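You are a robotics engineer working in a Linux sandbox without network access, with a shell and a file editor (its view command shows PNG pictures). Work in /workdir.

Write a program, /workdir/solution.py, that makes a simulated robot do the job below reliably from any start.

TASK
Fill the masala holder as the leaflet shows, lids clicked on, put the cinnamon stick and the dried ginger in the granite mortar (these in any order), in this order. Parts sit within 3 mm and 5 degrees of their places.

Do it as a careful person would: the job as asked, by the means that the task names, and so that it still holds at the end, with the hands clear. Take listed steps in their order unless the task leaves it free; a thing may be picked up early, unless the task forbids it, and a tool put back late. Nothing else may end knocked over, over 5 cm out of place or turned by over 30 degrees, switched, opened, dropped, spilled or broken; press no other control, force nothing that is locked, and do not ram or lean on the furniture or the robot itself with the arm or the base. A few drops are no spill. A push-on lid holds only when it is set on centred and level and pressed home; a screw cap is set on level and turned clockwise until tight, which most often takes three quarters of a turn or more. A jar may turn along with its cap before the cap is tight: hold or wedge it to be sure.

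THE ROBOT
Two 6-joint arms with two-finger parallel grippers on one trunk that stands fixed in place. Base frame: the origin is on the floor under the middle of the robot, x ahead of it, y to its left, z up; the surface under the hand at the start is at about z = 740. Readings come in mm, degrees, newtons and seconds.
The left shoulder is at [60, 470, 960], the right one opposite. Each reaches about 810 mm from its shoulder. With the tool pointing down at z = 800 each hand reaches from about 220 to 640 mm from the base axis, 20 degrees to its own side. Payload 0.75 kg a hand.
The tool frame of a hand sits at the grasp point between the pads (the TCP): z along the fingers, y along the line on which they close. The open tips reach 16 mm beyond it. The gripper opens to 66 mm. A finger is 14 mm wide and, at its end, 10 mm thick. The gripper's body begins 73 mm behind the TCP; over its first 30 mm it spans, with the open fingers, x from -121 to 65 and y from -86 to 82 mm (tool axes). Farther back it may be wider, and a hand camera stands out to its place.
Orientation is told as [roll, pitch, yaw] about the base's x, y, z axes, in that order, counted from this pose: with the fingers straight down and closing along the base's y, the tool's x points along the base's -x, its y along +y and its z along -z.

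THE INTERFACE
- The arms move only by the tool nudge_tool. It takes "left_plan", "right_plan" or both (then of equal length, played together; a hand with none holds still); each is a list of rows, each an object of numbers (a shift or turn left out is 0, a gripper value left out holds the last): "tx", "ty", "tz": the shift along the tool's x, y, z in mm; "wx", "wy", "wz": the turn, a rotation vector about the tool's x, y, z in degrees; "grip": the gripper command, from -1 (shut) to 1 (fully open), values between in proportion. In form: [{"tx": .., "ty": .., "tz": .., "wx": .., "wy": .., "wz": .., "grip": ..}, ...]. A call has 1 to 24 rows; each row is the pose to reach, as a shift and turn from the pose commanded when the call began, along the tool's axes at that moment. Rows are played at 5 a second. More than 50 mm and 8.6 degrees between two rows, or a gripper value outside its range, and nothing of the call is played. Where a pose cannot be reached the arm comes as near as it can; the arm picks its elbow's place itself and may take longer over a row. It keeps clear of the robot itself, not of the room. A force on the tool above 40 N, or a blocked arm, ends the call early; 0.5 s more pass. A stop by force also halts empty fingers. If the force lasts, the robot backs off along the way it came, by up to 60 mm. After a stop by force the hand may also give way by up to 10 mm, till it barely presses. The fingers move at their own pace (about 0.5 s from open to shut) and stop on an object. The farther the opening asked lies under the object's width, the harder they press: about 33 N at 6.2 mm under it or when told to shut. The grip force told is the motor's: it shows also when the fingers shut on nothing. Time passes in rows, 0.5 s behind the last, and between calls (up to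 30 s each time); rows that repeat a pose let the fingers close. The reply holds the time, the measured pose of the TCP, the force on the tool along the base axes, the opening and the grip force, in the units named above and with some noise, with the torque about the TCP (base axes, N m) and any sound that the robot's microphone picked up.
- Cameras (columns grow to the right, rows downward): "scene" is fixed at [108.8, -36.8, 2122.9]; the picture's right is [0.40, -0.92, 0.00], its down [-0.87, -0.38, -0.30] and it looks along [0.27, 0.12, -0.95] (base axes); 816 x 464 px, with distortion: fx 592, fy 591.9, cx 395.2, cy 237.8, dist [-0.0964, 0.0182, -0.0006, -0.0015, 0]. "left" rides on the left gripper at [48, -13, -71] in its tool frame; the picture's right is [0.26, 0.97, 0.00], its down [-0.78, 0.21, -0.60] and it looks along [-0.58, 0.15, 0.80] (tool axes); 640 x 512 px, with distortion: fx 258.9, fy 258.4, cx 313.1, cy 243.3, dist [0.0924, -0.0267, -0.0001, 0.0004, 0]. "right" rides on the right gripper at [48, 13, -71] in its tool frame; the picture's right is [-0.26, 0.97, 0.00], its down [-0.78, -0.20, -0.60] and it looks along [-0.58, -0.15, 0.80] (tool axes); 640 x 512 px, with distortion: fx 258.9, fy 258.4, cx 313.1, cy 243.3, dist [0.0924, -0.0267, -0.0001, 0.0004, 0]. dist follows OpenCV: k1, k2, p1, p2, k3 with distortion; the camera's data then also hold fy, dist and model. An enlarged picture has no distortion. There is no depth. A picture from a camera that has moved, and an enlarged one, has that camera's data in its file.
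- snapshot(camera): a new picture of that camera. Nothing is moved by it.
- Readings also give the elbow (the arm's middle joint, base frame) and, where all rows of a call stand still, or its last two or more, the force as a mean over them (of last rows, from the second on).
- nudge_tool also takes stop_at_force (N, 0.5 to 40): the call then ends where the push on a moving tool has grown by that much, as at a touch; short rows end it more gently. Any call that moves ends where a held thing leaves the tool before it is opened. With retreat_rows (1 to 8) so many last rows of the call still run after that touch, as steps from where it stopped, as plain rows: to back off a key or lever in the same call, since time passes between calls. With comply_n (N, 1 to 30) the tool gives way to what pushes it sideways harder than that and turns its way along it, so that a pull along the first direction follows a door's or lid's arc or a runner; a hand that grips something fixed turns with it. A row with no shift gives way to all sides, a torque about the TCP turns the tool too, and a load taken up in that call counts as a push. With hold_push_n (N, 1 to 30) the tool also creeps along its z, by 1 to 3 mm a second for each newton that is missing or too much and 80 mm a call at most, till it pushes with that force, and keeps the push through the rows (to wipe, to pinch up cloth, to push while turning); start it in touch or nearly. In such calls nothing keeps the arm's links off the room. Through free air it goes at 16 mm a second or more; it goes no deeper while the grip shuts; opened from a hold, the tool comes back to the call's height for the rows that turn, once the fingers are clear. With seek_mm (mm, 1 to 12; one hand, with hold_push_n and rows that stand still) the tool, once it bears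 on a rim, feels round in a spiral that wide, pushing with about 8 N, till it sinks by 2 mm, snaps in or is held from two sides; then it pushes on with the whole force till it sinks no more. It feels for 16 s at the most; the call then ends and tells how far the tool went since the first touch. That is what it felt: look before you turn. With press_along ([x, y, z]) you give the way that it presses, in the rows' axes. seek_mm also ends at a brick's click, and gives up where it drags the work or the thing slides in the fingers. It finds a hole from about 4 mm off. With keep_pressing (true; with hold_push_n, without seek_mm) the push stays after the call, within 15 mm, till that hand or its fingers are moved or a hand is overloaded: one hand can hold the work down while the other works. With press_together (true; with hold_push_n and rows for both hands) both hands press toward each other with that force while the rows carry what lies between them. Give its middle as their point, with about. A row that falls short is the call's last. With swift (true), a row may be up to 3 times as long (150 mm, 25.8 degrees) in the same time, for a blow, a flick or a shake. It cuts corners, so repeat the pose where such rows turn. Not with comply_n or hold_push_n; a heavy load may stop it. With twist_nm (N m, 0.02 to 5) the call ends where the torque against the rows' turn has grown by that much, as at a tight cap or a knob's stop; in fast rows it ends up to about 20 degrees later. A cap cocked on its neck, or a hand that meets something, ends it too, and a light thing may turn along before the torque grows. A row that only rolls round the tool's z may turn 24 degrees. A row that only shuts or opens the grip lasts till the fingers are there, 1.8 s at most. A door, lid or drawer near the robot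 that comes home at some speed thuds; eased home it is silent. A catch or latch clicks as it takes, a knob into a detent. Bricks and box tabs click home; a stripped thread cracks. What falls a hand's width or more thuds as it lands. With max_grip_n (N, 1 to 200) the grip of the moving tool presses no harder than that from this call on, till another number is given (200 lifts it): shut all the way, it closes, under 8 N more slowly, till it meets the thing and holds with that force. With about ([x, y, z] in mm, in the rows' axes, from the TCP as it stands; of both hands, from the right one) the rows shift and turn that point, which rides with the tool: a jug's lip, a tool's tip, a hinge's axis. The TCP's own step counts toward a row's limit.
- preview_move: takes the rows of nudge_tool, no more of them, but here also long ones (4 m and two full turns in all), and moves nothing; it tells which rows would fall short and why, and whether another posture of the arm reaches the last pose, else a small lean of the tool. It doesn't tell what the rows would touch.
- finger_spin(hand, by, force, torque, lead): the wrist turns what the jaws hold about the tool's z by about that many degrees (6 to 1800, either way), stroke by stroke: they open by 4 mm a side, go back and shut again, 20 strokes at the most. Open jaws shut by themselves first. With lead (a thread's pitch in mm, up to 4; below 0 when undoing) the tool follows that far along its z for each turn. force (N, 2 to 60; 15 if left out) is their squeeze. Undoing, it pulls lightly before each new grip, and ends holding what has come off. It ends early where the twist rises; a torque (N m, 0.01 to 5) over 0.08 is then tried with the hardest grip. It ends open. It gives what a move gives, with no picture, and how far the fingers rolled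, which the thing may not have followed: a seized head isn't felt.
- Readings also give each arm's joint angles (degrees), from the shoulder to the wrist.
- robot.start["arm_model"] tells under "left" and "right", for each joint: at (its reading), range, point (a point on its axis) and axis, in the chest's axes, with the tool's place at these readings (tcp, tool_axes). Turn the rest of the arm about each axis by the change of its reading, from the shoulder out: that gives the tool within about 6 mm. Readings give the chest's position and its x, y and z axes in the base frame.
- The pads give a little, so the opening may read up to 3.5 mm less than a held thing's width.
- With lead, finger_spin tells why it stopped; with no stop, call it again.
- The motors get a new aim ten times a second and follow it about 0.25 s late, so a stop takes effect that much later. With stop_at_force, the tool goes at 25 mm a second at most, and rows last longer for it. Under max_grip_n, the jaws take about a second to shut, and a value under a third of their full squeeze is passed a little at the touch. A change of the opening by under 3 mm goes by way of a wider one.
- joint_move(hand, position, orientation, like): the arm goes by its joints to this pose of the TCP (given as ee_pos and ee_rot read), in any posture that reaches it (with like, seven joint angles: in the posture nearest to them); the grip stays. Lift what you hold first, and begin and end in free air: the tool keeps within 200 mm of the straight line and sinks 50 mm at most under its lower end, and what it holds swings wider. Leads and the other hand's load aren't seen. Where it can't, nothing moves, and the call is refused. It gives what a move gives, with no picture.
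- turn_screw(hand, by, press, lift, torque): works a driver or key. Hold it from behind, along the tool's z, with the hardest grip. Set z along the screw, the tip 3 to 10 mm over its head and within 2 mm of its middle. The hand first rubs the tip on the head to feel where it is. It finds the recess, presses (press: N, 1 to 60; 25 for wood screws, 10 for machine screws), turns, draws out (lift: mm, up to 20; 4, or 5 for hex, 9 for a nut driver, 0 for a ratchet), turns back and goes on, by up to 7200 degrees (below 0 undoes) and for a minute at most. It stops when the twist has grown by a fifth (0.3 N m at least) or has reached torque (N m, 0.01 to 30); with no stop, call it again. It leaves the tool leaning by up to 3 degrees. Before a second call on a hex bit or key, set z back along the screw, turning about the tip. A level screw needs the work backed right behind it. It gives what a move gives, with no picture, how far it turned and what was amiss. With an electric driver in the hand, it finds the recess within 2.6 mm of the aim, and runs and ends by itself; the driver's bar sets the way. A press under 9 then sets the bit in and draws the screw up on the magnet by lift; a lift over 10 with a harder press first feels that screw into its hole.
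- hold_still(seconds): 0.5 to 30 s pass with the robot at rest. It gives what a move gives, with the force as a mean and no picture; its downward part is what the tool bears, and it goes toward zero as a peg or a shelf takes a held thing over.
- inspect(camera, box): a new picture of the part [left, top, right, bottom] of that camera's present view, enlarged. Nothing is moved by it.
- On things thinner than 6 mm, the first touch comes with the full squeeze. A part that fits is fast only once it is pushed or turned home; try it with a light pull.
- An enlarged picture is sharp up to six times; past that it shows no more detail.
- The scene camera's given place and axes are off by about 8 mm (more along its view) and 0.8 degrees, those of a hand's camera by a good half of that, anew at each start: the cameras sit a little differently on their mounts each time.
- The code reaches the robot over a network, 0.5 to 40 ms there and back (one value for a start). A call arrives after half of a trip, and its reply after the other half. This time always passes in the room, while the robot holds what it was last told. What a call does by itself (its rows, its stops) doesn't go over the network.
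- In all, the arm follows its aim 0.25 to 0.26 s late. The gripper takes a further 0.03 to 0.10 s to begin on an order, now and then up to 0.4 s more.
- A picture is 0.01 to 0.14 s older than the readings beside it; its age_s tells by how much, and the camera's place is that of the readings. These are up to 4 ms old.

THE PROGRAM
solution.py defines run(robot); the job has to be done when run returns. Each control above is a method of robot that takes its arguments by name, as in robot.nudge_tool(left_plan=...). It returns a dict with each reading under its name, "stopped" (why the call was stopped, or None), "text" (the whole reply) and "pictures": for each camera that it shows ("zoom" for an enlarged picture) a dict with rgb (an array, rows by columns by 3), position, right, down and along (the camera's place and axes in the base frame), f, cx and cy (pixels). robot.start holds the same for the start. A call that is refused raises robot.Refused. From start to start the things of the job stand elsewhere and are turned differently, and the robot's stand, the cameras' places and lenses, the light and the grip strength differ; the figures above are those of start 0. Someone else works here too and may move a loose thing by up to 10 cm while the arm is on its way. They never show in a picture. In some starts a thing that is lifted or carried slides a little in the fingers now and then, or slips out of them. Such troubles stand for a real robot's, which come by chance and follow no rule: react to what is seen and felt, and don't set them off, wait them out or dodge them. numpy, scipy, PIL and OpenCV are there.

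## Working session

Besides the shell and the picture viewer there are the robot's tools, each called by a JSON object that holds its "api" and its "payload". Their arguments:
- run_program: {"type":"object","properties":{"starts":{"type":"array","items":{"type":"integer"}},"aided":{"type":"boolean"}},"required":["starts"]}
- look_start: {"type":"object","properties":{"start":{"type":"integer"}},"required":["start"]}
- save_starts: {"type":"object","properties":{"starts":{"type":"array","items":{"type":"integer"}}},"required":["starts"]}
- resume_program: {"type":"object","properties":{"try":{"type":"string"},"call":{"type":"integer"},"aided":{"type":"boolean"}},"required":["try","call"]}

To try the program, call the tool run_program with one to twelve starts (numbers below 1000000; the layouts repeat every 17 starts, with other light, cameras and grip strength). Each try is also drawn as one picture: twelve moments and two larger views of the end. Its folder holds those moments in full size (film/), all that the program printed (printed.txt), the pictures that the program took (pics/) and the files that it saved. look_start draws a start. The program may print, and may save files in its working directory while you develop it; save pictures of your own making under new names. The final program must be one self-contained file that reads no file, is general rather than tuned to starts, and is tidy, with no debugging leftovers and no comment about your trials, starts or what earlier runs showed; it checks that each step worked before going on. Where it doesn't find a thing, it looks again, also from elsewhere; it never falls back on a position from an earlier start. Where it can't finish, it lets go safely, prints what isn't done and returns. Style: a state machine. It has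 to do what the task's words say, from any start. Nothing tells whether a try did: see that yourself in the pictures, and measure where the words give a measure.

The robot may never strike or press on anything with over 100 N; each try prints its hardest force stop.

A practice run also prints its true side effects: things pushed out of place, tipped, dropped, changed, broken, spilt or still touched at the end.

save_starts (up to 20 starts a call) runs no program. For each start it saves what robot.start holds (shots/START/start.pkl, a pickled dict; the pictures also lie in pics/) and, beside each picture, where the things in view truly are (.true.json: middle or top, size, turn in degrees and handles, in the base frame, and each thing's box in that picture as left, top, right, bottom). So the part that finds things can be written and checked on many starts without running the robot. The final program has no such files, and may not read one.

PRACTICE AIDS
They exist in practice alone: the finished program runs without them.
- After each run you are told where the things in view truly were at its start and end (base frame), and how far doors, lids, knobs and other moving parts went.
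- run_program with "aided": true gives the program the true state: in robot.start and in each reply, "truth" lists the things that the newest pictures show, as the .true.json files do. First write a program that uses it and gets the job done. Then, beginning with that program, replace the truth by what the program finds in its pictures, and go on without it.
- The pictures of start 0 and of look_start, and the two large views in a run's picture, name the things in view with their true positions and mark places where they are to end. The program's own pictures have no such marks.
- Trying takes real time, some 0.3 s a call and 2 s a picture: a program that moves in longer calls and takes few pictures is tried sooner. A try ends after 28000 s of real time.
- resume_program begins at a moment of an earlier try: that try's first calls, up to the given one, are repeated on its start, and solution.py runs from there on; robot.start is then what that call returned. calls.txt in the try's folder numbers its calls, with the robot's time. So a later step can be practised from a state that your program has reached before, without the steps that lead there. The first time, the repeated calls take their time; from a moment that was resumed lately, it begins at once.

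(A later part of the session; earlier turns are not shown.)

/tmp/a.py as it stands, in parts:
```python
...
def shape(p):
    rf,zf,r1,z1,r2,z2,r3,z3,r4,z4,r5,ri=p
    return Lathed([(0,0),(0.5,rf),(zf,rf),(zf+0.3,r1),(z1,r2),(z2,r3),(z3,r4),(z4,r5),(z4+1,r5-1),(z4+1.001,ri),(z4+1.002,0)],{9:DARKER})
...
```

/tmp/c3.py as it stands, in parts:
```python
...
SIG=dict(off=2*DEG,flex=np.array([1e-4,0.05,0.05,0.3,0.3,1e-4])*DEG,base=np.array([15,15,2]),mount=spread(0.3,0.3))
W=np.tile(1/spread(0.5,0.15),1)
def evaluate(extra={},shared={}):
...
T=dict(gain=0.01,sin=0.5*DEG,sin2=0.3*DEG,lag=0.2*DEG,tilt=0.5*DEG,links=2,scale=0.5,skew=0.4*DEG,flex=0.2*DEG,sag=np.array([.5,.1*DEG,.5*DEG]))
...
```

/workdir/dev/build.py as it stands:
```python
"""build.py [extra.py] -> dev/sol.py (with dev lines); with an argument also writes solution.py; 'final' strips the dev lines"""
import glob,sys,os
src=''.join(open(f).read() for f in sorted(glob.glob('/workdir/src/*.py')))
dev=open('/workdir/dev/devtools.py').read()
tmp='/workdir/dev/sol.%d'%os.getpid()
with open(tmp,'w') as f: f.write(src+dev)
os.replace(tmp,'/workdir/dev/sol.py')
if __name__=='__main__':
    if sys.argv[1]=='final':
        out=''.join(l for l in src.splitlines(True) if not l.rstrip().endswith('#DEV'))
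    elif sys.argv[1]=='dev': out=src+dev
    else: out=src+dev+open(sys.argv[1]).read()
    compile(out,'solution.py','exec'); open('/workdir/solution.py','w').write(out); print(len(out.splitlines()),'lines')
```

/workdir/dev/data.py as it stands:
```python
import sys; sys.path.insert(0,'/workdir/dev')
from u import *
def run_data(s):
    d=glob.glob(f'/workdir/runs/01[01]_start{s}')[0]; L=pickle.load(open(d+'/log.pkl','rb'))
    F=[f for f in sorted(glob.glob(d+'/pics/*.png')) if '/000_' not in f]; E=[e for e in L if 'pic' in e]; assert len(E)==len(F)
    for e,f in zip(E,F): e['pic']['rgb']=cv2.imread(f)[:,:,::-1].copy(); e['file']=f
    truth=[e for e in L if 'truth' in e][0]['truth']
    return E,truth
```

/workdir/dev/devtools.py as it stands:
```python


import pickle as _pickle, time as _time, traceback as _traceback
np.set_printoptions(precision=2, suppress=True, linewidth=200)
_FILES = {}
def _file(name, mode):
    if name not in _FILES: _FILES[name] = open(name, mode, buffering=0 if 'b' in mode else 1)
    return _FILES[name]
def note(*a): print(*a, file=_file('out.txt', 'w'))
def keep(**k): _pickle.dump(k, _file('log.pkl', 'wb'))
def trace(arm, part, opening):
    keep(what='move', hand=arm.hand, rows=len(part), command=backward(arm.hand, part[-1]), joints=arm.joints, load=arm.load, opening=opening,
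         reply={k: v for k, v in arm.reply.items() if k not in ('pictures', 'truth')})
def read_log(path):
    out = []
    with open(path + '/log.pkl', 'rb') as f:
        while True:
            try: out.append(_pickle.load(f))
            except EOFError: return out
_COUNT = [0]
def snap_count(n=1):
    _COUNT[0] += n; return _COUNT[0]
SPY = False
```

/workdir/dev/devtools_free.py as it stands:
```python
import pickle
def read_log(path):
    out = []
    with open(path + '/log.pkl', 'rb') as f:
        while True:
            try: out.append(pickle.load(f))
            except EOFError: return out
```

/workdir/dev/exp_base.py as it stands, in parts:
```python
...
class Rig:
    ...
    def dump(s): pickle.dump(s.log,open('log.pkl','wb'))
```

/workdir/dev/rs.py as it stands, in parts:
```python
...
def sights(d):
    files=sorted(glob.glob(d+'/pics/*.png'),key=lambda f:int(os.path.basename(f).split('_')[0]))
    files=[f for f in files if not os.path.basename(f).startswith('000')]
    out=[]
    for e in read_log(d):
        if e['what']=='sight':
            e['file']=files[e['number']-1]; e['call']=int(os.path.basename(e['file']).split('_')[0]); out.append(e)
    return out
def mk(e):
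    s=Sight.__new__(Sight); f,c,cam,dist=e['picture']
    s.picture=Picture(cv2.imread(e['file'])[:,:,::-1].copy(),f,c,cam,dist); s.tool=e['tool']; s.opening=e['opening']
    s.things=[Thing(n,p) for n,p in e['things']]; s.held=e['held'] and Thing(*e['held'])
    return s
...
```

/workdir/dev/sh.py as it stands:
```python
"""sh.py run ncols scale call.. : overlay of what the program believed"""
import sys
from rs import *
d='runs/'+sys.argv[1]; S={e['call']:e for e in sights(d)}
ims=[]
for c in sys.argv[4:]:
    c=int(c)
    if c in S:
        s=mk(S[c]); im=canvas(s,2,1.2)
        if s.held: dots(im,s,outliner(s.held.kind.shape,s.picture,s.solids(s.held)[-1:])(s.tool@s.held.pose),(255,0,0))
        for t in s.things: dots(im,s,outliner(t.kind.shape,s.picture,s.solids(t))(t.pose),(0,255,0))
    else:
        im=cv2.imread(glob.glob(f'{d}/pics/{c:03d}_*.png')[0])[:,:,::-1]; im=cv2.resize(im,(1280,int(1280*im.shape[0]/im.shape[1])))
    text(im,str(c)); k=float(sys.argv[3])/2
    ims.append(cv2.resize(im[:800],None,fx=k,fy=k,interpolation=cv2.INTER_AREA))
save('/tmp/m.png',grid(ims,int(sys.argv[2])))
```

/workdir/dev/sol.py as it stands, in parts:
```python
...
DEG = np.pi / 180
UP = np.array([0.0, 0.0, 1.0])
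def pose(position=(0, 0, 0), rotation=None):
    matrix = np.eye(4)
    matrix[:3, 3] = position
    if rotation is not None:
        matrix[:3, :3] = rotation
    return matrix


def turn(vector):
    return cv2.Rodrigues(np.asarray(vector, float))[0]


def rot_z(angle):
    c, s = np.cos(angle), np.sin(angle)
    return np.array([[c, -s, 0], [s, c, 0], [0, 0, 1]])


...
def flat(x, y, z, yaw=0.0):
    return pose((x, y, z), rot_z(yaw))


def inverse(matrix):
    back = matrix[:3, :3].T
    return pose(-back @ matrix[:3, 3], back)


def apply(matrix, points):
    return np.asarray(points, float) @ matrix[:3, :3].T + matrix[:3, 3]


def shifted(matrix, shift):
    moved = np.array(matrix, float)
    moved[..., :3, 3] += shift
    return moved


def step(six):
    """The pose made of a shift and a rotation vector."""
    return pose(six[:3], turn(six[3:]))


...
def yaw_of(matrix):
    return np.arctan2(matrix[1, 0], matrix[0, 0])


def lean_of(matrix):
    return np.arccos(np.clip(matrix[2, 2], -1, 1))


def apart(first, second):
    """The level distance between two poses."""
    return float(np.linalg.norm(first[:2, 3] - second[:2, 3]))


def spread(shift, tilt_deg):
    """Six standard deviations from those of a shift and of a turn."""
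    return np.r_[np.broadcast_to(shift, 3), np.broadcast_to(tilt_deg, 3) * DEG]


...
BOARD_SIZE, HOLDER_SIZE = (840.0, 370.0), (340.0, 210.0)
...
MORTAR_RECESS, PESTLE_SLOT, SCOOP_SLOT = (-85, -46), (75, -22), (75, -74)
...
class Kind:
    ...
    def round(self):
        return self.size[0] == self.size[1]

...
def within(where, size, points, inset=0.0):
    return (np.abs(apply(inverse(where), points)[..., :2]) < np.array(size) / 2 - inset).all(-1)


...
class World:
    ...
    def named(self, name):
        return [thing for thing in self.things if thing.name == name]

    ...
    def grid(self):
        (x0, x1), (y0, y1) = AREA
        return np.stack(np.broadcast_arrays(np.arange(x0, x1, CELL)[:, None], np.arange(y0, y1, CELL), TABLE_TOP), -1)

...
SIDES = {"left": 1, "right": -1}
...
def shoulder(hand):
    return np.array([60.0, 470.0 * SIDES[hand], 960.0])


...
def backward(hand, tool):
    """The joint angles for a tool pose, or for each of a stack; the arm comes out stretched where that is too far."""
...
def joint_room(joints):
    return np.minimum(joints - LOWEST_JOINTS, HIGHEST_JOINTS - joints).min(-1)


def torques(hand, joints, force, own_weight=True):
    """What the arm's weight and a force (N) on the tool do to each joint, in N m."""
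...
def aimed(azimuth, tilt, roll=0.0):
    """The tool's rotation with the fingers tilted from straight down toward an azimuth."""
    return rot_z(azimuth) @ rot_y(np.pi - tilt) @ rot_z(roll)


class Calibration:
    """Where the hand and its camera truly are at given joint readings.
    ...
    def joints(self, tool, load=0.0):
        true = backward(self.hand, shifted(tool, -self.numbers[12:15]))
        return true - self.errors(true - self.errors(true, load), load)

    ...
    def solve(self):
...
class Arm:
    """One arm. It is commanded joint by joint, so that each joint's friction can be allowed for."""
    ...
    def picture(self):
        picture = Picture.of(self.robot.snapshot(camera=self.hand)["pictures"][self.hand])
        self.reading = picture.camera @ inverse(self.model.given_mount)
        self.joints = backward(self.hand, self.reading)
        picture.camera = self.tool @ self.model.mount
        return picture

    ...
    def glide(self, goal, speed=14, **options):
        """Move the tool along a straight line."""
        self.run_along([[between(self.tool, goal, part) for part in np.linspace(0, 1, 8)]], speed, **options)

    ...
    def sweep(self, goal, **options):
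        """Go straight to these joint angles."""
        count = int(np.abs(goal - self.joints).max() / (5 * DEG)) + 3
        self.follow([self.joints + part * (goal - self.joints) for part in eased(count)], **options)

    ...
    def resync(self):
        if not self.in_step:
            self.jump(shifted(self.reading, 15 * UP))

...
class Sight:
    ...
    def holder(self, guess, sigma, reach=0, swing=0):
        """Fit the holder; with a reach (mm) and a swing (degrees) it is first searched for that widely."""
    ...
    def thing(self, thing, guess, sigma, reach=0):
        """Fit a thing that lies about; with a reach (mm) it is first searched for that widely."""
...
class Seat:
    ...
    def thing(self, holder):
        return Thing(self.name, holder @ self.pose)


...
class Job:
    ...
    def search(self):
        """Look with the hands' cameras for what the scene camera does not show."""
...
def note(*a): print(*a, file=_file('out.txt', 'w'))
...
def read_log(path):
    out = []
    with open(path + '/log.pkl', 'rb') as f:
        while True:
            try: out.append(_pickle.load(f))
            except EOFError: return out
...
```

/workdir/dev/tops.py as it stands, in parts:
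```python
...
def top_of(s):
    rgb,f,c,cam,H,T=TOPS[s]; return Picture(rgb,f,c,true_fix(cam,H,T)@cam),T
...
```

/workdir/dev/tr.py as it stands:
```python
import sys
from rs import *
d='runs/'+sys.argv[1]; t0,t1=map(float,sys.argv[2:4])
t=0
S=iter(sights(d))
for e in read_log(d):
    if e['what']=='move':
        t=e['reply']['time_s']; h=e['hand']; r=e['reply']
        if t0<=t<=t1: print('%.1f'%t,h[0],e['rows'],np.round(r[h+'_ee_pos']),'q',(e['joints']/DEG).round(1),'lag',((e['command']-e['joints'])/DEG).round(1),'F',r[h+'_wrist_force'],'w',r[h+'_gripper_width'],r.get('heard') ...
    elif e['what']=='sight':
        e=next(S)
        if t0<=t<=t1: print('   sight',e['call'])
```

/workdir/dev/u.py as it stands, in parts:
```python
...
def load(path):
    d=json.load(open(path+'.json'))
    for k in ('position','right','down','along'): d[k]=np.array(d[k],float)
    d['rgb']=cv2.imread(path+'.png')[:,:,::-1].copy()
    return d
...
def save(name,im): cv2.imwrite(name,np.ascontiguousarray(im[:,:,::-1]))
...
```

```bash
cd /workdir; cat > /tmp/c4.py <<'EOF'
exec(open('/tmp/c3.py').read().split("if __name__")[0])
for s in (0.3,0.5,0.8,1.2):
    t,th=evaluate({'tilt':s*DEG},{'tilt':1*DEG}); print(s,t,th.round(2))
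own={'tilt':0.6*DEG}; sh={'tilt':1*DEG}
for k,s in T.items():
    if k=='tilt': continue
    for f in (0.3,1): print('own   ',k,f,evaluate({**own,k:s*f},sh)[0])
    t,th=evaluate(own,{**sh,k:s}); print('shared',k,t,th[:2].round(2),(th[2:]*s/(DEG if np.max(s)<0.05 and k!='gain' else 1)).round(3))
S={**SIG,**own}
for d,hand,rows in P:
    A=np.vstack([np.hstack([G[k]*S[k] for k in S])*W[:,None] for r,G in rows]); y=np.concatenate([r*W for r,G in rows])
    x=np.linalg.solve(np.eye(A.shape[1])+A.T@A,A.T@y); r=(y-A@x)
    print(d[5:],hand[0],'tilt',(x[-2:]*0.6).round(2),'base',(x[12:15]*[15,15,2]).round(1),'off',(x[:6]*2).round(1),'worst %.1f'%np.abs(r).max())
EOF
./py /tmp/c4.py
```

```text
0.3 nll 3149 loo [0.66 0.86 0.99 0.2  0.24 0.14] [-0.01  0.35]
0.5 nll 3159 loo [0.66 0.87 0.98 0.2  0.24 0.14] [-0.03  0.27]
0.8 nll 3183 loo [0.67 0.87 0.98 0.21 0.24 0.14] [-0.04  0.21]
1.2 nll 3214 loo [0.67 0.87 0.98 0.21 0.24 0.14] [-0.04  0.18]
own    gain 0.3 nll 3218 loo [0.67 0.87 0.98 0.21 0.24 0.14]
own    gain 1 nll 3393 loo [0.67 0.87 1.   0.23 0.24 0.15]
shared gain nll 3092 loo [0.64 0.85 0.92 0.2  0.23 0.14] [-0.04  0.43] [-0.    0.    0.01  0.    0.   -0.  ]
own    sin 0.3 nll 3215 loo [0.66 0.87 0.99 0.21 0.24 0.14]
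own    sin 1 nll 3434 loo [0.66 0.87 1.05 0.23 0.24 0.19]
shared sin nll 3091 loo [0.64 0.85 0.93 0.21 0.23 0.14] [-0.06  0.41] [-0.17  0.23 -0.01  0.18  0.52 -0.1   0.07  0.16 -0.28 -0.22  0.16 -0.05]
own    sin2 0.3 nll 3221 loo [0.66 0.88 1.01 0.21 0.24 0.15]
own    sin2 1 nll 3476 loo [0.68 0.99 1.11 0.24 0.25 0.2 ]
shared sin2 nll 3121 loo [0.66 0.87 0.94 0.21 0.23 0.13] [-0.03  0.41] [-0.03  0.17 -0.13  0.17  0.15  0.05  0.01  0.01  0.   -0.07 -0.13 -0.02]
own    lag 0.3 nll 3178 loo [0.66 0.89 1.01 0.21 0.24 0.14]
own    lag 1 nll 3276 loo [0.67 0.99 1.15 0.24 0.24 0.14]
shared lag nll 3114 loo [0.68 0.85 0.88 0.21 0.24 0.14] [-0.04  0.28] [-0.04 -0.03 -0.05  0.03 -0.09 -0.1 ]
own    links 0.3 nll 3187 loo [0.69 0.88 1.   0.21 0.24 0.13]
own    links 1 nll 3317 loo [0.8  0.95 1.04 0.21 0.24 0.13]
shared links nll 3010 loo [0.62 0.88 0.85 0.2  0.23 0.12] [-0.01  0.22] [ 1.26  1.85  2.46 -3.12  0.25 -7.94 -1.04  0.04  0.48]
own    scale 0.3 nll 3169 loo [0.67 0.87 0.98 0.2  0.24 0.14]
own    scale 1 nll 3196 loo [0.69 0.88 0.98 0.21 0.24 0.14]
shared scale nll 3165 loo [0.68 0.87 0.98 0.2  0.24 0.14] [-0.03  0.23] [0.05]
own    skew 0.3 nll 3199 loo [0.73 0.87 0.98 0.21 0.24 0.14]
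own    skew 1 nll 3301 loo [0.8  0.88 1.   0.21 0.24 0.14]
shared skew nll 3156 loo [0.67 0.87 0.99 0.2  0.24 0.13] [-0.02  0.24] [-0.02  0.09  0.01  0.08]
own    flex 0.3 nll 3179 loo [0.67 0.89 0.98 0.2  0.24 0.14]
own    flex 1 nll 3236 loo [0.67 0.88 0.99 0.2  0.24 0.14]
shared flex nll 3120 loo [0.63 0.84 0.96 0.21 0.23 0.13] [-0.03  0.42] [ 0.   -0.01 -0.11 -0.48  0.19 -0.2 ]
own    sag 0.3 nll 3183 loo [0.67 0.86 0.99 0.21 0.24 0.14]
own    sag 1 nll 3225 loo [0.65 0.87 0.99 0.22 0.24 0.14]
shared sag nll 3090 loo [0.6  0.87 0.95 0.2  0.23 0.13] [-0.03  0.28] [ 0.54 -0.    0.  ]
015_start3 l tilt [-0.58  0.32] base [3.1 6.6 3.8] off [ 0.2  0.1 -0.7 -2.9  0.3  3.1] worst 3.1
015_start3 r tilt [0.26 0.29] base [-5.6  1.7  1.3] off [-1.2 -0.3  0.   1.3  0.5 -1.7] worst 1.6
015_start8 l tilt [-0.48 -0.11] base [-10.2   6.1   2.6] off [ 0.5  0.4 -0.9 -1.7 -2.3 -0. ] worst 2.9
015_start8 r tilt [0.04 0.07] base [-0.6  7.4  1.2] off [ 1.   0.3 -0.4 -3.6  0.5  2. ] worst 1.3
016_start1 l tilt [-0.59  0.14] base [1.3 7.8 2.2] off [-0.5 -0.  -0.6 -0.6  0.6  1.4] worst 3.4
016_start1 r tilt [0.29 0.67] base [-7.2  3.3  1.2] off [-0.  -0.6 -0.4  0.5 -0.7  3.9] worst 2.3
016_start10 l tilt [-0.3   0.15] base [-5.  -3.8 -2.3] off [ 0.  -0.2 -0.3  0.4  0.5  3.3] worst 1.2
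016_start10 r tilt [ 0.16 -0.61] base [-3.8 -1.4  1.7] off [ 1.3  0.9 -0.9 -2.9  0.1  0.9] worst 2.1
016_start11 l tilt [-0.24  0.17] base [-2.1 -3.9  1.9] off [ 0.4  0.  -0.6 -0.4  2.  -2.4] worst 3.9
016_start11 r tilt [0.63 0.46] base [-2.  -5.7  1.6] off [-0.3 -0.  -0.5  1.2  0.9  0.4] worst 3.0
016_start13 l tilt [0.04 0.09] base [-9.1 -1.6  3.1] off [ 0.3 -0.3 -0.   0.3 -0.9  2.1] worst 2.7
016_start13 r tilt [0.57 0.3 ] base [11.  -0.4  2.8] off [ 1.2  0.2 -0.4 -1.7  2.7 -0.1] worst 2.1
017_start30 l tilt [-0.13 -0.  ] base [-13.8   4.    2.1] off [ 0.5 -0.3 -0.   0.3 -0.7  2.3] worst 4.0
017_start30 r tilt [0.48 0.18] base [3.7 7.1 0.7] off [ 1.1  0.1 -0.4 -1.6  2.7 -0.4] worst 1.3
017_start34 l tilt [0.   0.23] base [-6.6  3.6  2.5] off [ 0.2 -0.4  0.1  0.7 -1.   0. ] worst 1.8
017_start34 r tilt [0.51 0.26] base [12.3  0.6  1.7] off [ 0.3 -0.1 -0.   1.2  1.6  1.1] worst 2.1
017_start36 l tilt [-0.21  0.52] base [-3.8  8.4  3.6] off [ 0.6 -0.5  0.2 -2.   1.3 -0.2] worst 2.8
017_start36 r tilt [-0.01  0.27] base [-4.5 10.8  1.1] off [ 1.5 -0.1 -0.1 -4.4  1.3 -0.6] worst 1.9
017_start39 l tilt [-0.06  0.22] base [0.4 5.1 2.6] off [ 0.7  0.3 -0.9 -1.1  1.8  3.3] worst 2.9
017_start39 r tilt [0.56 0.46] base [8.9 0.  1. ] off [ 0.4 -0.4 -0.2  0.9  0.7  2.3] worst 2.3
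017_start40 l tilt [-0.64 -0.13] base [ 1.7 -0.3  1.4] off [ 0.7  0.5 -1.  -1.1  1.6  2. ] worst 2.4
017_start40 r tilt [ 0.21 -0.21] base [3.8 0.6 1.7] off [ 1.5  0.8 -0.9 -3.7  0.7  5.3] worst 2.6
017_start41 l tilt [-1.08  0.03] base [ 5.3 -3.4  3.9] off [-0.1  0.3  0.2  0.  -0.  -0. ] worst 2.2
017_start41 r tilt [0.14 1.01] base [  4.8 -11.6   2.6] off [-0.9 -1.6  0.1  4.4 -0.8  0.7] worst 3.5
017_start46 l tilt [-0.39 -0.06] base [-3.3  2.4  4. ] off [-1.   0.3 -0.4  1.5 -1.3 -1. ] worst 3.3
017_start46 r tilt [0.23 0.58] base [-3.3 -1.   1.7] off [ 0.1  0.  -0.9 -0.   0.6 -1.3] worst 2.7
```

```bash
cd /workdir; cat > /tmp/c5.py <<'EOF'
import pickle,re
from rs import *
data=pickle.load(open('/tmp/cal.pkl','rb'))
out={}
for d in sorted({x[0] for x in data}):
    for e in sights(d)[14:]:
        if e['held'] is not None: continue
        s=mk(e)
        if not s.things: continue
        t=min(s.things,key=lambda t:apart(t.pose,s.tool))
        if apart(t.pose,s.tool)>45 or t.kind_name not in('tin','mortar','lid') or lean_of(t.pose)>2*DEG: continue
        z=t.pose[2,3]
        if s.tool[2,3]-z>75: continue
        m=re.search(r'holder \[ *([-\d.]+) +([-\d.]+) *\] ([-\d.]+)',open(d+'/out.txt').read())
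        H=flat(float(m[1]),float(m[2]),766,float(m[3])*DEG)
        if within(H,HOLDER_SIZE,t.pose[:3,3]): continue
        f=s.thing(t,t.pose,spread((5,5,5),(0.5,0.5,0.01)),3)
        if f.support>0.6 and (abs(z-746)<2.9 and t.pose[0,3]<630): out.setdefault((d,e['hand']),[]).append((t.kind_name,e['joints'],inverse(s.picture.camera)@f.pose))
pickle.dump(out,open('/tmp/zs.pkl','wb')); print(sum(map(len,out.values())))
EOF
time ./py /tmp/c5.py; cat > /tmp/c6.py <<'EOF'
import pickle,build
from sol import *
data=pickle.load(open('/tmp/cal.pkl','rb')); Z=pickle.load(open('/tmp/zs.pkl','rb'))
def make(tilt):
    class C(Calibration):
        EXPECTED=np.r_[Calibration.EXPECTED,0,0]; SPREAD=np.r_[Calibration.SPREAD,tilt*DEG,tilt*DEG]
        @property
        def mount(self): return self.given_mount @ step(np.r_[self.given_mount[:3, :3].T @ self.numbers[15:18], self.numbers[18:21]])
        def tool(self,j,load=0.0):
            s=pose(shoulder(self.hand)); return s@pose(rotation=turn(np.r_[self.numbers[21:23],0]))@inverse(s)@Calibration.tool(self,j,load)
    return C
for name,C,fing in (('plain',make(1e-4),0),('fingers',make(1e-4),1),('tilt.2',make(.2),1),('tilt.5',make(.5),1)):
    R=[]
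    for d,hand,given,views,sm in data:
        c=C(hand,given); c.views=views; c.seen_mount=sm if fing else None; c.solve()
        for k,j,T in Z.get((d,hand),[]):
            w=c.tool(j)@c.mount@T; R.append((k,hand,w[2,3]-746,w[0,3],w[1,3]*SIDES[hand],j[0]*-SIDES[hand]/DEG,j[1]/DEG))
    for k in ('tin','lid','mortar'):
        A=np.array([r[2:] for r in R if r[0]==k]); X=np.c_[np.ones(len(A)),(A[:,3]-45)/30,(A[:,4]-45)/20]; b=np.linalg.lstsq(X,A[:,0],rcond=None)[0]
        print(name,k,len(A),'mean %.2f std %.2f max %.1f'%(A[:,0].mean(),A[:,0].std(),abs(A[:,0]).max()),'regress (1,heading/30,q2/20)',b.round(2),'left %.2f'%(A[:,0]-X@b).std())
EOF
./py /tmp/c6.py
```

```text
31
plain tin 2 mean -0.52 std 0.66 max 1.2 regress (1,heading/30,q2/20) [ 0.6  -0.81 -1.64] left 0.00
plain lid 29 mean 0.38 std 1.32 max 3.7 regress (1,heading/30,q2/20) [ 0.52 -0.62  0.76] left 1.23
real	0m19.221s
user	0m13.951s
sys	0m1.865s
Traceback (most recent call last):
  File "/tmp/c6.py", line 19, in <module>
    A=np.array([r[2:] for r in R if r[0]==k]); X=np.c_[np.ones(len(A)),(A[:,3]-45)/30,(A[:,4]-45)/20]; b=np.linalg.lstsq(X,A[:,0],rcond=None)[0]
                                                                        ~^^^^^
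IndexError: too many indices for array: array is 1-dimensional, but 2 were indexed
```

```bash
cd /workdir; sed -i 's/-z>75/-z>105/' /tmp/c5.py; time ./py /tmp/c5.py; ./py /tmp/c6.py
```

```text
204
plain tin 108 mean 0.55 std 1.77 max 3.9 regress (1,heading/30,q2/20) [-0.56  0.09 -1.43] left 1.39
plain lid 66 mean 0.82 std 1.70 max 5.5 regress (1,heading/30,q2/20) [ 0.59 -1.05  0.21] left 1.53
plain mortar 30 mean 0.06 std 1.24 max 2.5 regress (1,heading/30,q2/20) [-0.67 -0.67 -0.73] left 0.92
fingers tin 108 mean 0.51 std 1.73 max 3.9 regress (1,heading/30,q2/20) [-0.57  0.07 -1.39] left 1.36
fingers lid 66 mean 0.83 std 1.67 max 5.4 regress (1,heading/30,q2/20) [ 0.57 -1.06  0.16] left 1.50
fingers mortar 30 mean 0.06 std 1.14 max 2.3 regress (1,heading/30,q2/20) [-0.58 -0.59 -0.64] left 0.88
tilt.2 tin 108 mean 0.61 std 1.48 max 3.2 regress (1,heading/30,q2/20) [-0.08  1.12 -1.22] left 1.20
tilt.2 lid 66 mean 0.39 std 1.30 max 3.5 regress (1,heading/30,q2/20) [ 0.38  0.5  -0.31] left 1.26
tilt.2 mortar 30 mean -0.72 std 0.89 max 1.8 regress (1,heading/30,q2/20) [-0.99  0.79 -0.97] left 0.76
tilt.5 tin 108 mean 0.63 std 1.51 max 3.6 regress (1,heading/30,q2/20) [ 0.01  1.32 -1.18] left 1.20
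tilt.5 lid 66 mean 0.32 std 1.34 max 3.4 regress (1,heading/30,q2/20) [ 0.33  0.74 -0.41] left 1.24
tilt.5 mortar 30 mean -0.88 std 0.93 max 2.0 regress (1,heading/30,q2/20) [-1.1   1.04 -1.05] left 0.77
real	0m22.140s
user	0m21.658s
sys	0m0.582s
```

```bash
cd /workdir; cat dev/t_plan.py | head -60; cat > /tmp/l.py <<'EOF'
import pickle,build
from sol import *
Ws=pickle.load(open('/tmp/worlds.pkl','rb'))
for n,W in (Ws.items() if isinstance(Ws,dict) else enumerate(Ws)):
    m=W.named('mortar')[0].pose[:3,3]; r=apply(W.holder,(*MORTAR_RECESS,0))
    ds=lambda p:[int(np.linalg.norm((p-shoulder(h))[:2])) for h in SIDES]
    print(n,'board',W.board[:2,3].round(),'holder',W.holder[:2,3].round(),'%.0f'%(yaw_of(W.holder)/DEG),'mortar',m[:2].round(),ds(m),'recess',r[:2].round(),ds(r))
for d in (500,550,600,620,640,660,700):
    out=[]
    for tilt in (0,16,30,39,48):
        t=pose((60+d,470,795),aimed(0,tilt*DEG)); j=backward('left',t)
        out.append('%.1f(%.0f)'%(torques('left',j,-4.9*UP)[1],joint_room(j)/DEG))
    print(d,*out)
EOF
./py /tmp/l.py
```

```text
from tops import *
import time,sys,os,copy
class FakeArm:
    def __init__(s,h): s.hand=h; s.model=Calibration(h,np.eye(4)); s.side=SIDES[h]
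if os.path.exists('/tmp/worlds.pkl'): W=pickle.load(open('/tmp/worlds.pkl','rb'))
else:
    W={}
    for s in range(17):
        top,T=top_of(s); w=World(); w.take_in(top); w.update([],set()); w.top=None; W[s]=w
    pickle.dump(W,open('/tmp/worlds.pkl','wb'))
arms=[FakeArm(h) for h in SIDES]
def simulate(w):
    w.first_holder=w.holder; done=[]; out=[]
    for _ in range(40):
        P=Planner(arms,w,done)
        if not P.due: break
        pull=P.pull() if not done else None
        m=P.room_for(pull) if pull else P.next_move()
        if pull and not m:
            out.append('PULL %s %s -> %s awk %.0f>%.0f'%(pull.arm.hand,(pull.end-pull.start)[:2,3].round(),(as_step(inverse(w.holder)@pull.holder)/spread(1,1))[[0,1,5]].round(),P.awkwardness(w.holder),P.awkwardness(pull.holder))); w.holder=pull.holder; continue
        if m is None:
            out.append('NONE:'+','.join(x.name+' %.1f'%least(P.settings(x,P.terrain())) for x in P.due)+str([(t.pose[:3,3].round().tolist(),float(least(P.picks(t,P.terrain(t))))) for t in w.things if t.name in [x.name for x in P.due]])); done+=P.due; w.things=[t for t in w.things if t.name not in [x.name for x in P.due]]; continue
        tilt=np.arcsin(-m.grasp[2,0])/DEG
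        out.append('%s%s %s%.0f/%.0f'%('' if m.seat else '>',m.thing.name[:3],m.arm.hand[0].upper(),tilt,m.effort))
        m.thing.pose=m.end if m.seat else levelled(m.end,746)
        if m.seat: done.append(m.seat); w.things.remove(m.thing)
    return out
if __name__=='__main__':
  for s in map(int,sys.argv[1:]):
    t0=time.time(); out=simulate(copy.deepcopy(W[s]))
    print(s,'%.0fs'%(time.time()-t0),'|'.join(out),flush=True)
0 board [482.  68.] holder [497.  68.] -90 mortar [ 450. -241.] [810, 452] recess [451. 153.] [503, 735]
1 board [481. -29.] holder [496. -30.] -90 mortar [ 458. -308.] [873, 429] recess [450.  55.] [569, 654]
2 board [430.  69.] holder [446.  69.] -90 mortar [ 424. -263.] [818, 418] recess [400. 154.] [463, 710]
3 board [481.  25.] holder [496.  24.] -90 mortar [ 475. -328.] [899, 439] recess [450. 109.] [531, 698]
4 board [445.  63.] holder [460.  63.] -87 mortar [ 388. -179.] [727, 439] recess [410. 146.] [476, 708]
5 board [481.  70.] holder [496.  69.] -90 mortar [ 451. -176.] [754, 489] recess [450. 154.] [501, 736]
6 board [528.  20.] holder [544.  20.] -90 mortar [ 492. -349.] [925, 448] recess [498. 105.] [570, 722]
7 board [467. -71.] holder [483. -72.] -90 mortar [ 463. -339.] [903, 424] recess [437.  13.] [592, 612]
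8 board [491. -44.] holder [507. -44.] -90 mortar [ 473. -339.] [908, 433] recess [461.  41.] [587, 649]
9 board [431.  73.] holder [446.  72.] -90 mortar [ 298. -246.] [754, 326] recess [400. 157.] [462, 713]
10 board [482.  17.] holder [553. -14.] -5 mortar [ 333. -269.] [788, 338] recess [464. -52.] [659, 581]
11 board [477.   5.] holder [493.   4.] -91 mortar [ 322. -261.] [776, 335] recess [448.  90.] [543, 681]
12 board [478.   6.] holder [494.   5.] -91 mortar [ 445. -239.] [806, 448] recess [449.  91.] [543, 682]
13 board [480.  71.] holder [507.  79.] -96 mortar [ 460. -232.] [807, 465] recess [470. 169.] [509, 758]
14 board [ 484. -117.] holder [ 533. -158.] -88 mortar [ 481. -451.] [1012, 421] recess [484. -74.] [689, 579]
15 board [429. -30.] holder [445. -31.] -90 mortar [ 408. -394.] [931, 356] recess [399.  54.] [536, 624]
16 board [431.  70.] holder [446.  69.] -90 mortar [ 401. -175.] [729, 450] recess [400. 154.] [464, 711]
500 12.1(29) 11.2(22) 10.6(-0) 10.3(-30) 10.1(-30)
550 13.4(19) 12.5(29) 11.8(7) 11.5(-8) 11.3(-30)
600 14.6(1) 13.7(19) 13.1(14) 12.7(-1) 12.5(-30)
620 14.8(-6) 14.2(14) 13.5(18) 13.2(2) 12.9(-30)
640 14.8(-6) 14.7(8) 14.0(18) 13.7(6) 13.4(-10)
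660 14.8(-6) 15.2(-5) 14.5(14) 14.1(10) 13.9(-6)
700 14.8(-6) 15.3(-7) 15.5(-1) 15.1(8) 14.8(2)
```

```bash
cd /workdir; grep -n "" runs/017_start34/calls.txt | sed -n 436,446p | cut -c1-150; grep -n "" runs/017_start30/calls.txt | sed -n 388,396p | cut -c1-150; cat > dev/x_lift.py <<'EOF'


def run(robot):
    start = robot.start
    hand = min(SIDES, key=lambda h: abs(start[h + '_gripper_width'] - 14))
    start['pictures'] = {hand: robot.snapshot(camera=hand)['pictures'][hand]}
    arm = Arm(robot, hand); arm.load = 0.5
    try:
        arm.resync()
    except Exception as e: note('resync', e)
    j = backward(hand, arm.reading); heading = 8 * DEG * -arm.side
    R = rot_z(heading - j[0]) @ arm.reading[:3, :3]
    arm.glide(shifted(arm.tool, 100 * UP))
    def at(d, z): return pose(np.r_[(shoulder(hand) + d * rot_z(heading)[:, 0])[:2], z], aimed(heading, 42 * DEG, j[5] * 0))
    arm.sweep(backward(hand, at(500, 960)))
    for d in (560, 590, 610, 630, 650, 670, 690):
        arm.glide(at(d, 880), free=False)
        z0, q0 = arm.tool[2, 3], arm.joints[1]
        try:
            arm.glide(at(d - 10, 935), free=False)
        except Stopped as e:
            note(d, 'STOPPED', e); break
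        finally:
            note(d, 'T2 %.2f' % torques(hand, arm.joints, -4.9 * UP)[1], 'z %.0f -> %.0f' % (z0, arm.tool[2, 3]), 'q2 %.1f -> %.1f' % (q0 / DEG, arm.joints[1] / DEG), 'want %.1f' % (arm.model.joints(at(d - 10, 935), .5)[1] / DEG), 'lag', (arm.command - arm.joints) / DEG)
EOF
python dev/build.py dev/x_lift.py
```

```text
436:436 534.6 s nudge_tool
437:437 535.8 s nudge_tool
438:438 537.9 s nudge_tool
439:439 543.0 s nudge_tool
440:440 544.1 s nudge_tool
441:441 546.5 s nudge_tool
442:442 550.5 s nudge_tool
2252 lines
```

```bash
cd /workdir; grep -B1 -A1 " 474.3 s" runs/017_start34/calls.txt; grep -B1 -A1 " 455\.\| 45[0-9]\.[0-9] s" runs/017_start30/calls.txt | head; ./py dev/tr.py 017_start30 435 456 | cut -c1-150; head -3 runs/017_start34/calls.txt
```

```text
402 473.1 s nudge_tool
403 474.3 s nudge_tool
404 479.7 s nudge_tool
330 449.2 s nudge_tool
331 450.1 s nudge_tool
332 451.3 s nudge_tool
333 454.6 s nudge_tool
334 454.7 s snapshot
335 456.9 s nudge_tool
336 457.9 s nudge_tool
337 459.0 s nudge_tool
338 460.8 s nudge_tool
440.4 l 24 [  60.  147. 1092.] q [-90.1 -10.1  95.4   0.2  89.5  -0.1] lag [-0.1 -1.6 -0.5 -0.1  0.5  0.2] F [0.0, -3.6, 0.0] w 60.4  
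446.4 r 21 [ 474. -267.  844.] q [25.6 27.9 93.   1.5 56.2  5. ] lag [-0.1 -0.1 -0.4 -0.1 -0.4  0.2] F [-3.0, -0.7, 0.6] w 25.9  
   sight 365
447.6 r 3 [ 476. -266.  824.] q [25.6 30.5 92.7  1.5 54.1  5. ] lag [-0.  -0.2 -0.4 -0.1 -0.7 -0.1] F [-3.8, -0.8, 1.0] w 25.9  
   sight 367
449.2 r 5 [ 477. -266.  798.] q [25.6 33.3 93.7  1.4 50.   5. ] lag [-0.1 -0.2  0.1  0.3 -0.4 -0.4] F [0.0, -0.3, 1.4] w 25.9  
450.1 r 2 [ 477. -266.  798.] q [25.7 33.3 93.7  1.3 50.   5.1] lag [-0.1 -1.4 -0.4  0.1 -0.1 -0.2] F [0.8, -0.1, 0.8] w 25.9  
451.3 r 2 [ 477. -266.  798.] q [25.7 33.3 93.8  1.3 49.9  4.9] lag [-0.  -1.4 -0.5  0.1 -0.   0. ] F [0.8, 0.5, -0.1] w 13.0  
454.6 r 14 [ 464. -188.  830.] q [34.5 34.3 84.6  1.  57.7  5.5] lag [ 0.2 -0.7 -0.4  0.  -0.1  0.3] F [0.6, 0.7, -3.0] w 12.8  
   sight 373
1 1.4 s joint_move
2 3.4 s nudge_tool
3 6.5 s nudge_tool
```

{"api": "resume_program", "payload": {"try": "017_start34", "call": 403}}

```text
start 34: the program ran to its end; ended at 504 s after 14 calls; force stops 0; side effects: mt mortar is still touched; mt mortar does not stay where it was left; picture: runs/018_start34/film.png
truly, at the start (base frame, mm): teak masala holder middle [499.0, 66.0, 756.0], turned -90.0 degrees; clove tin middle [389.0, 362.0, 772.0], turned -88.0 degrees; cardamom tin middle [310.0, 316.0, 772.0], turned 137.0 degrees; pepper tin middle [567.0, 404.0, 772.0], turned -119.0 degrees; tea leaf tin middle [318.0, 58.0, 772.0], turned -107.0 degrees; granite mortar middle [452.0, -243.0, 773.0], turned 107.0 degrees; granite pestle middle [571.0, -214.0, 760.0], turned -90.0 degrees; wooden scoop middle [321.0, -157.0, 755.0], turned -95.0 degrees; steel tin lid middle [654.0, 162.0, 753.0], turned 120.0 degrees; steel tin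 lid middle [444.0, 501.0, 751.0], turned -99.0 degrees; steel tin lid middle [652.0, 403.0, 753.0], turned 110.0 degrees; steel tin lid middle [558.0, 564.0, 747.0], turned -8.0 degrees; cinnamon stick middle [584.0, 295.0, 754.0], turned 70.0 degrees; dried ginger middle [335.0, 166.0, 754.0], turned -42.0 degrees; cream work board middle [484.0, 66.0, 745.0], turned -90.0 degrees
truly, at the end (base frame, mm): teak masala holder middle [496.0, 67.0, 756.0], turned -90.0 degrees; clove tin middle [561.0, 187.0, 780.0], turned -100.0 degrees; cardamom tin middle [563.0, 107.0, 780.0], turned 71.0 degrees; pepper tin middle [563.0, 28.0, 780.0], turned 167.0 degrees; tea leaf tin middle [563.0, -52.0, 780.0], turned -130.0 degrees; granite mortar middle [704.0, -420.0, 861.0], turned 140.0 degrees; granite pestle middle [571.0, -214.0, 760.0], turned -90.0 degrees; wooden scoop middle [321.0, -157.0, 755.0], turned -95.0 degrees; steel tin lid middle [563.0, -52.0, 803.0], turned 77.0 degrees; steel tin lid middle [561.0, 187.0, 803.0], turned -149.0 degrees; steel tin lid middle [563.0, 28.0, 803.0], turned 75.0 degrees; steel tin lid middle [563.0, 107.0, 803.0], turned -56.0 degrees; cinnamon stick middle [584.0, 295.0, 754.0], turned 70.0 degrees; dried ginger middle [335.0, 166.0, 754.0], turned -42.0 degrees; yellow napkin middle [825.0, -289.0, 754.0]
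```

```bash
cd /workdir; cut -c1-200 runs/018_start34/out.txt
```

```text
560 T2 10.65 z 885 -> 938 q2 24.6 -> 17.9 want 18.1 lag [-0.16 -3.53 -1.32  1.07  0.38 -1.84]
590 T2 11.45 z 887 -> 939 q2 29.1 -> 22.8 want 23.1 lag [-0.06 -3.57 -1.35  0.31 -0.   -0.74]
610 T2 12.03 z 887 -> 938 q2 32.3 -> 26.6 want 26.5 lag [-0.18 -4.08 -1.1   0.96  0.18 -1.65]
630 T2 12.56 z 887 -> 941 q2 36.1 -> 30.0 want 30.2 lag [-0.08 -3.96 -0.28 -0.3  -0.11 -0.54]
    STOP time_s: 504.3 | left_ee_pos: [58.9, 149.0, 1094.7] | left_ee_rot: [-0.1, -5.2, -90.3] | left_wrist_force: [-0.4, 0.4, -0.2] | left_moment: [0.0, 0.0, 0.01] | left_gripper_width: 60.7 | left_f
650 STOPPED stopped in row 6 (right hand): the arm was blocked; the commanded pose is now the measured one
650 T2 13.43 z 887 -> 879 q2 39.7 -> 39.6 want 34.1 lag [0. 0. 0. 0. 0. 0.]
```

```bash
cd /workdir; cat > /tmp/q3.py <<'EOF'
import glob,sys
from rs import *
import sol
for d in sorted(glob.glob('runs/01[5-7]_start*')):
    L=list(read_log(d)); out=[]
    for hand in SIDES:
        M=[e for e in L if e['what']=='move' and e['hand']==hand]; R=[]; top=0
        for a,b in zip(M,M[1:]):
            dq=(b['joints'][1]-a['joints'][1])/DEG; lag=(b['command']-b['joints'])[1]/DEG
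            load=b.get('load',0)
            if dq<-2 and not b['reply']['stopped']:
                top=max(top,torques(hand,a['joints'],-9.81*load*UP)[1])
                if b['rows']<=9 and load<0.1 and lag<-1: R.append((torques(hand,b['joints'],-9.81*load*UP)[1],lag))
        R=np.array(R)
        if len(R)>2: out.append('%s n=%d excess %.2f+-%.2f topT2 %.1f'%(hand[0],len(R),np.median(R[:,1]+0.2*R[:,0]),np.std(R[:,1]+0.2*R[:,0]),top))
    print(d[5:],*out)
EOF
./py /tmp/q3.py
```

```text
015_start3 l n=10 excess -0.88+-0.21 topT2 12.1
015_start8 l n=5 excess -0.95+-0.26 topT2 11.8
016_start1 l n=14 excess -1.08+-0.25 topT2 11.9 r n=10 excess -0.74+-0.13 topT2 11.7
016_start10 l n=14 excess -0.84+-0.28 topT2 12.2 r n=8 excess -0.59+-0.24 topT2 13.7
016_start11 l n=13 excess -0.87+-0.22 topT2 12.0 r n=18 excess -0.78+-0.25 topT2 12.1
016_start13 l n=23 excess -0.93+-0.28 topT2 15.4 r n=4 excess -1.10+-0.07 topT2 11.7
016_start3 l n=8 excess -0.86+-0.31 topT2 12.0 r n=5 excess -1.11+-0.19 topT2 12.2
016_start8 l n=14 excess -0.97+-0.16 topT2 12.4 r n=8 excess -1.06+-0.12 topT2 11.8
017_start3 l n=16 excess -0.77+-0.14 topT2 11.9 r n=6 excess -0.85+-0.14 topT2 12.2
017_start30 l n=13 excess -0.81+-0.46 topT2 12.3
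017_start34 l n=8 excess -0.63+-0.28 topT2 11.9
017_start36 l n=10 excess -0.98+-0.13 topT2 11.8 r n=4 excess -0.88+-0.06 topT2 11.8
017_start39 l n=25 excess -0.82+-0.37 topT2 12.1
017_start40 l n=12 excess -0.86+-0.29 topT2 12.2 r n=9 excess -0.99+-0.35 topT2 12.2
017_start41 l n=4 excess -0.67+-0.28 topT2 12.3 r n=4 excess -0.67+-0.09 topT2 12.1
017_start46 l n=11 excess -0.79+-0.14 topT2 12.2 r n=8 excess -0.71+-0.20 topT2 11.9
```

```bash
cd /workdir; ./py dev/tr.py 017_start39 345 358 | cut -c1-150; ./py dev/tr.py 017_start39 448 456 | cut -c1-150
```

```text
345.8 l 2 [710. 367. 758.] q [ -4.9  57.2  65.2 -35.3  23.8  49. ] lag [ 0.  -1.7 -0.3 -0.3 -0.2  0.7] F [1.9, 0.0, 1.9] w 65.7  
346.9 l 2 [710. 366. 759.] q [ -5.1  57.1  65.4 -35.5  23.5  49.6] lag [ 0.2 -1.6 -0.5 -0.1  0.2  0.1] F [1.2, -0.9, 1.5] w 50.2  
352.5 l 24 [645.  79. 861.] q [-31.   56.8  45.  -15.3  39.7  23.3] lag [-0.  -0.2 -1.2 -0.3  0.1  0.1] F [-5.5, 3.1, -0.2] w 50.3  
355.4 l 12 [556. -50. 853.] q [-44.7  62.3  35.8  -8.9  42.1  13.2] lag [-0.  -0.3 -0.9 -0.4  0.4  0.4] F [0.2, -1.4, 1.5] w 50.3  
   sight 291
357.4 l 6 [557. -50. 898.] q [-44.7  60.2  31.3  -7.7  48.3  11.6] lag [ 0.1 -3.3 -1.  -0.2  0.2 -0. ] F [0.8, 0.5, -2.5] w 50.3  
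   sight 293
450.7 l 24 [644.  84. 860.] q [-30.   54.6  50.8 -22.3  34.7  33.1] lag [ 0.  -0.5 -0.6 -0.6 -0.1  0.5] F [-1.6, 1.5, 1.9] w 50.4  
453.6 l 12 [556. -49. 854.] q [-44.6  59.2  43.2 -10.7  34.6  15.5] lag [-0.1 -0.3 -0.6 -0.5  0.4  0.4] F [0.2, 0.5, 1.4] w 50.4  
   sight 364
455.6 l 6 [556. -48. 899.] q [-44.6  56.   40.8  -9.3  39.9  13.7] lag [ 0.1 -2.9 -1.8  0.1  0.6 -0. ] F [0.3, -0.1, -2.2] w 50.4  
   sight 366
```

```bash
cd /workdir; ./py dev/sh.py 017_start39 2 1.1 291 293 364 366
```

```text
(no output)
```

View /tmp/m.png

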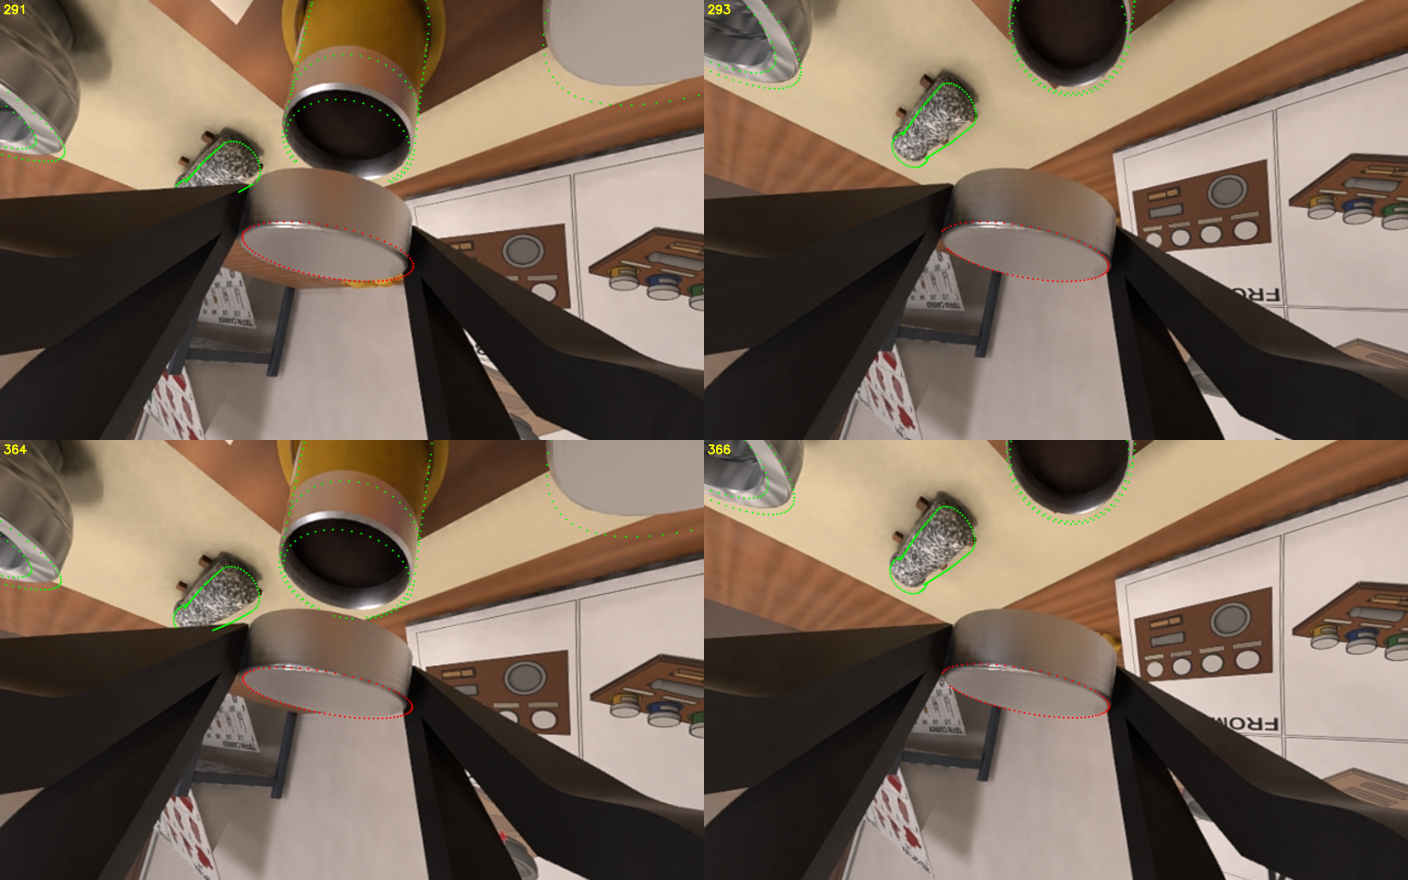

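```bash
cd /workdir; cat > /tmp/v.py <<'EOF'
from tops import *
import sol
ims=[]
for s in (0,2,6,10,13,14):
    top,T=top_of(s); ims.append(cv2.resize(top.rgb,None,fx=0.36,fy=0.36,interpolation=cv2.INTER_AREA))
save('/tmp/m.png',grid(ims,3))
EOF
./py /tmp/v.py
```

```text
(no output)
```

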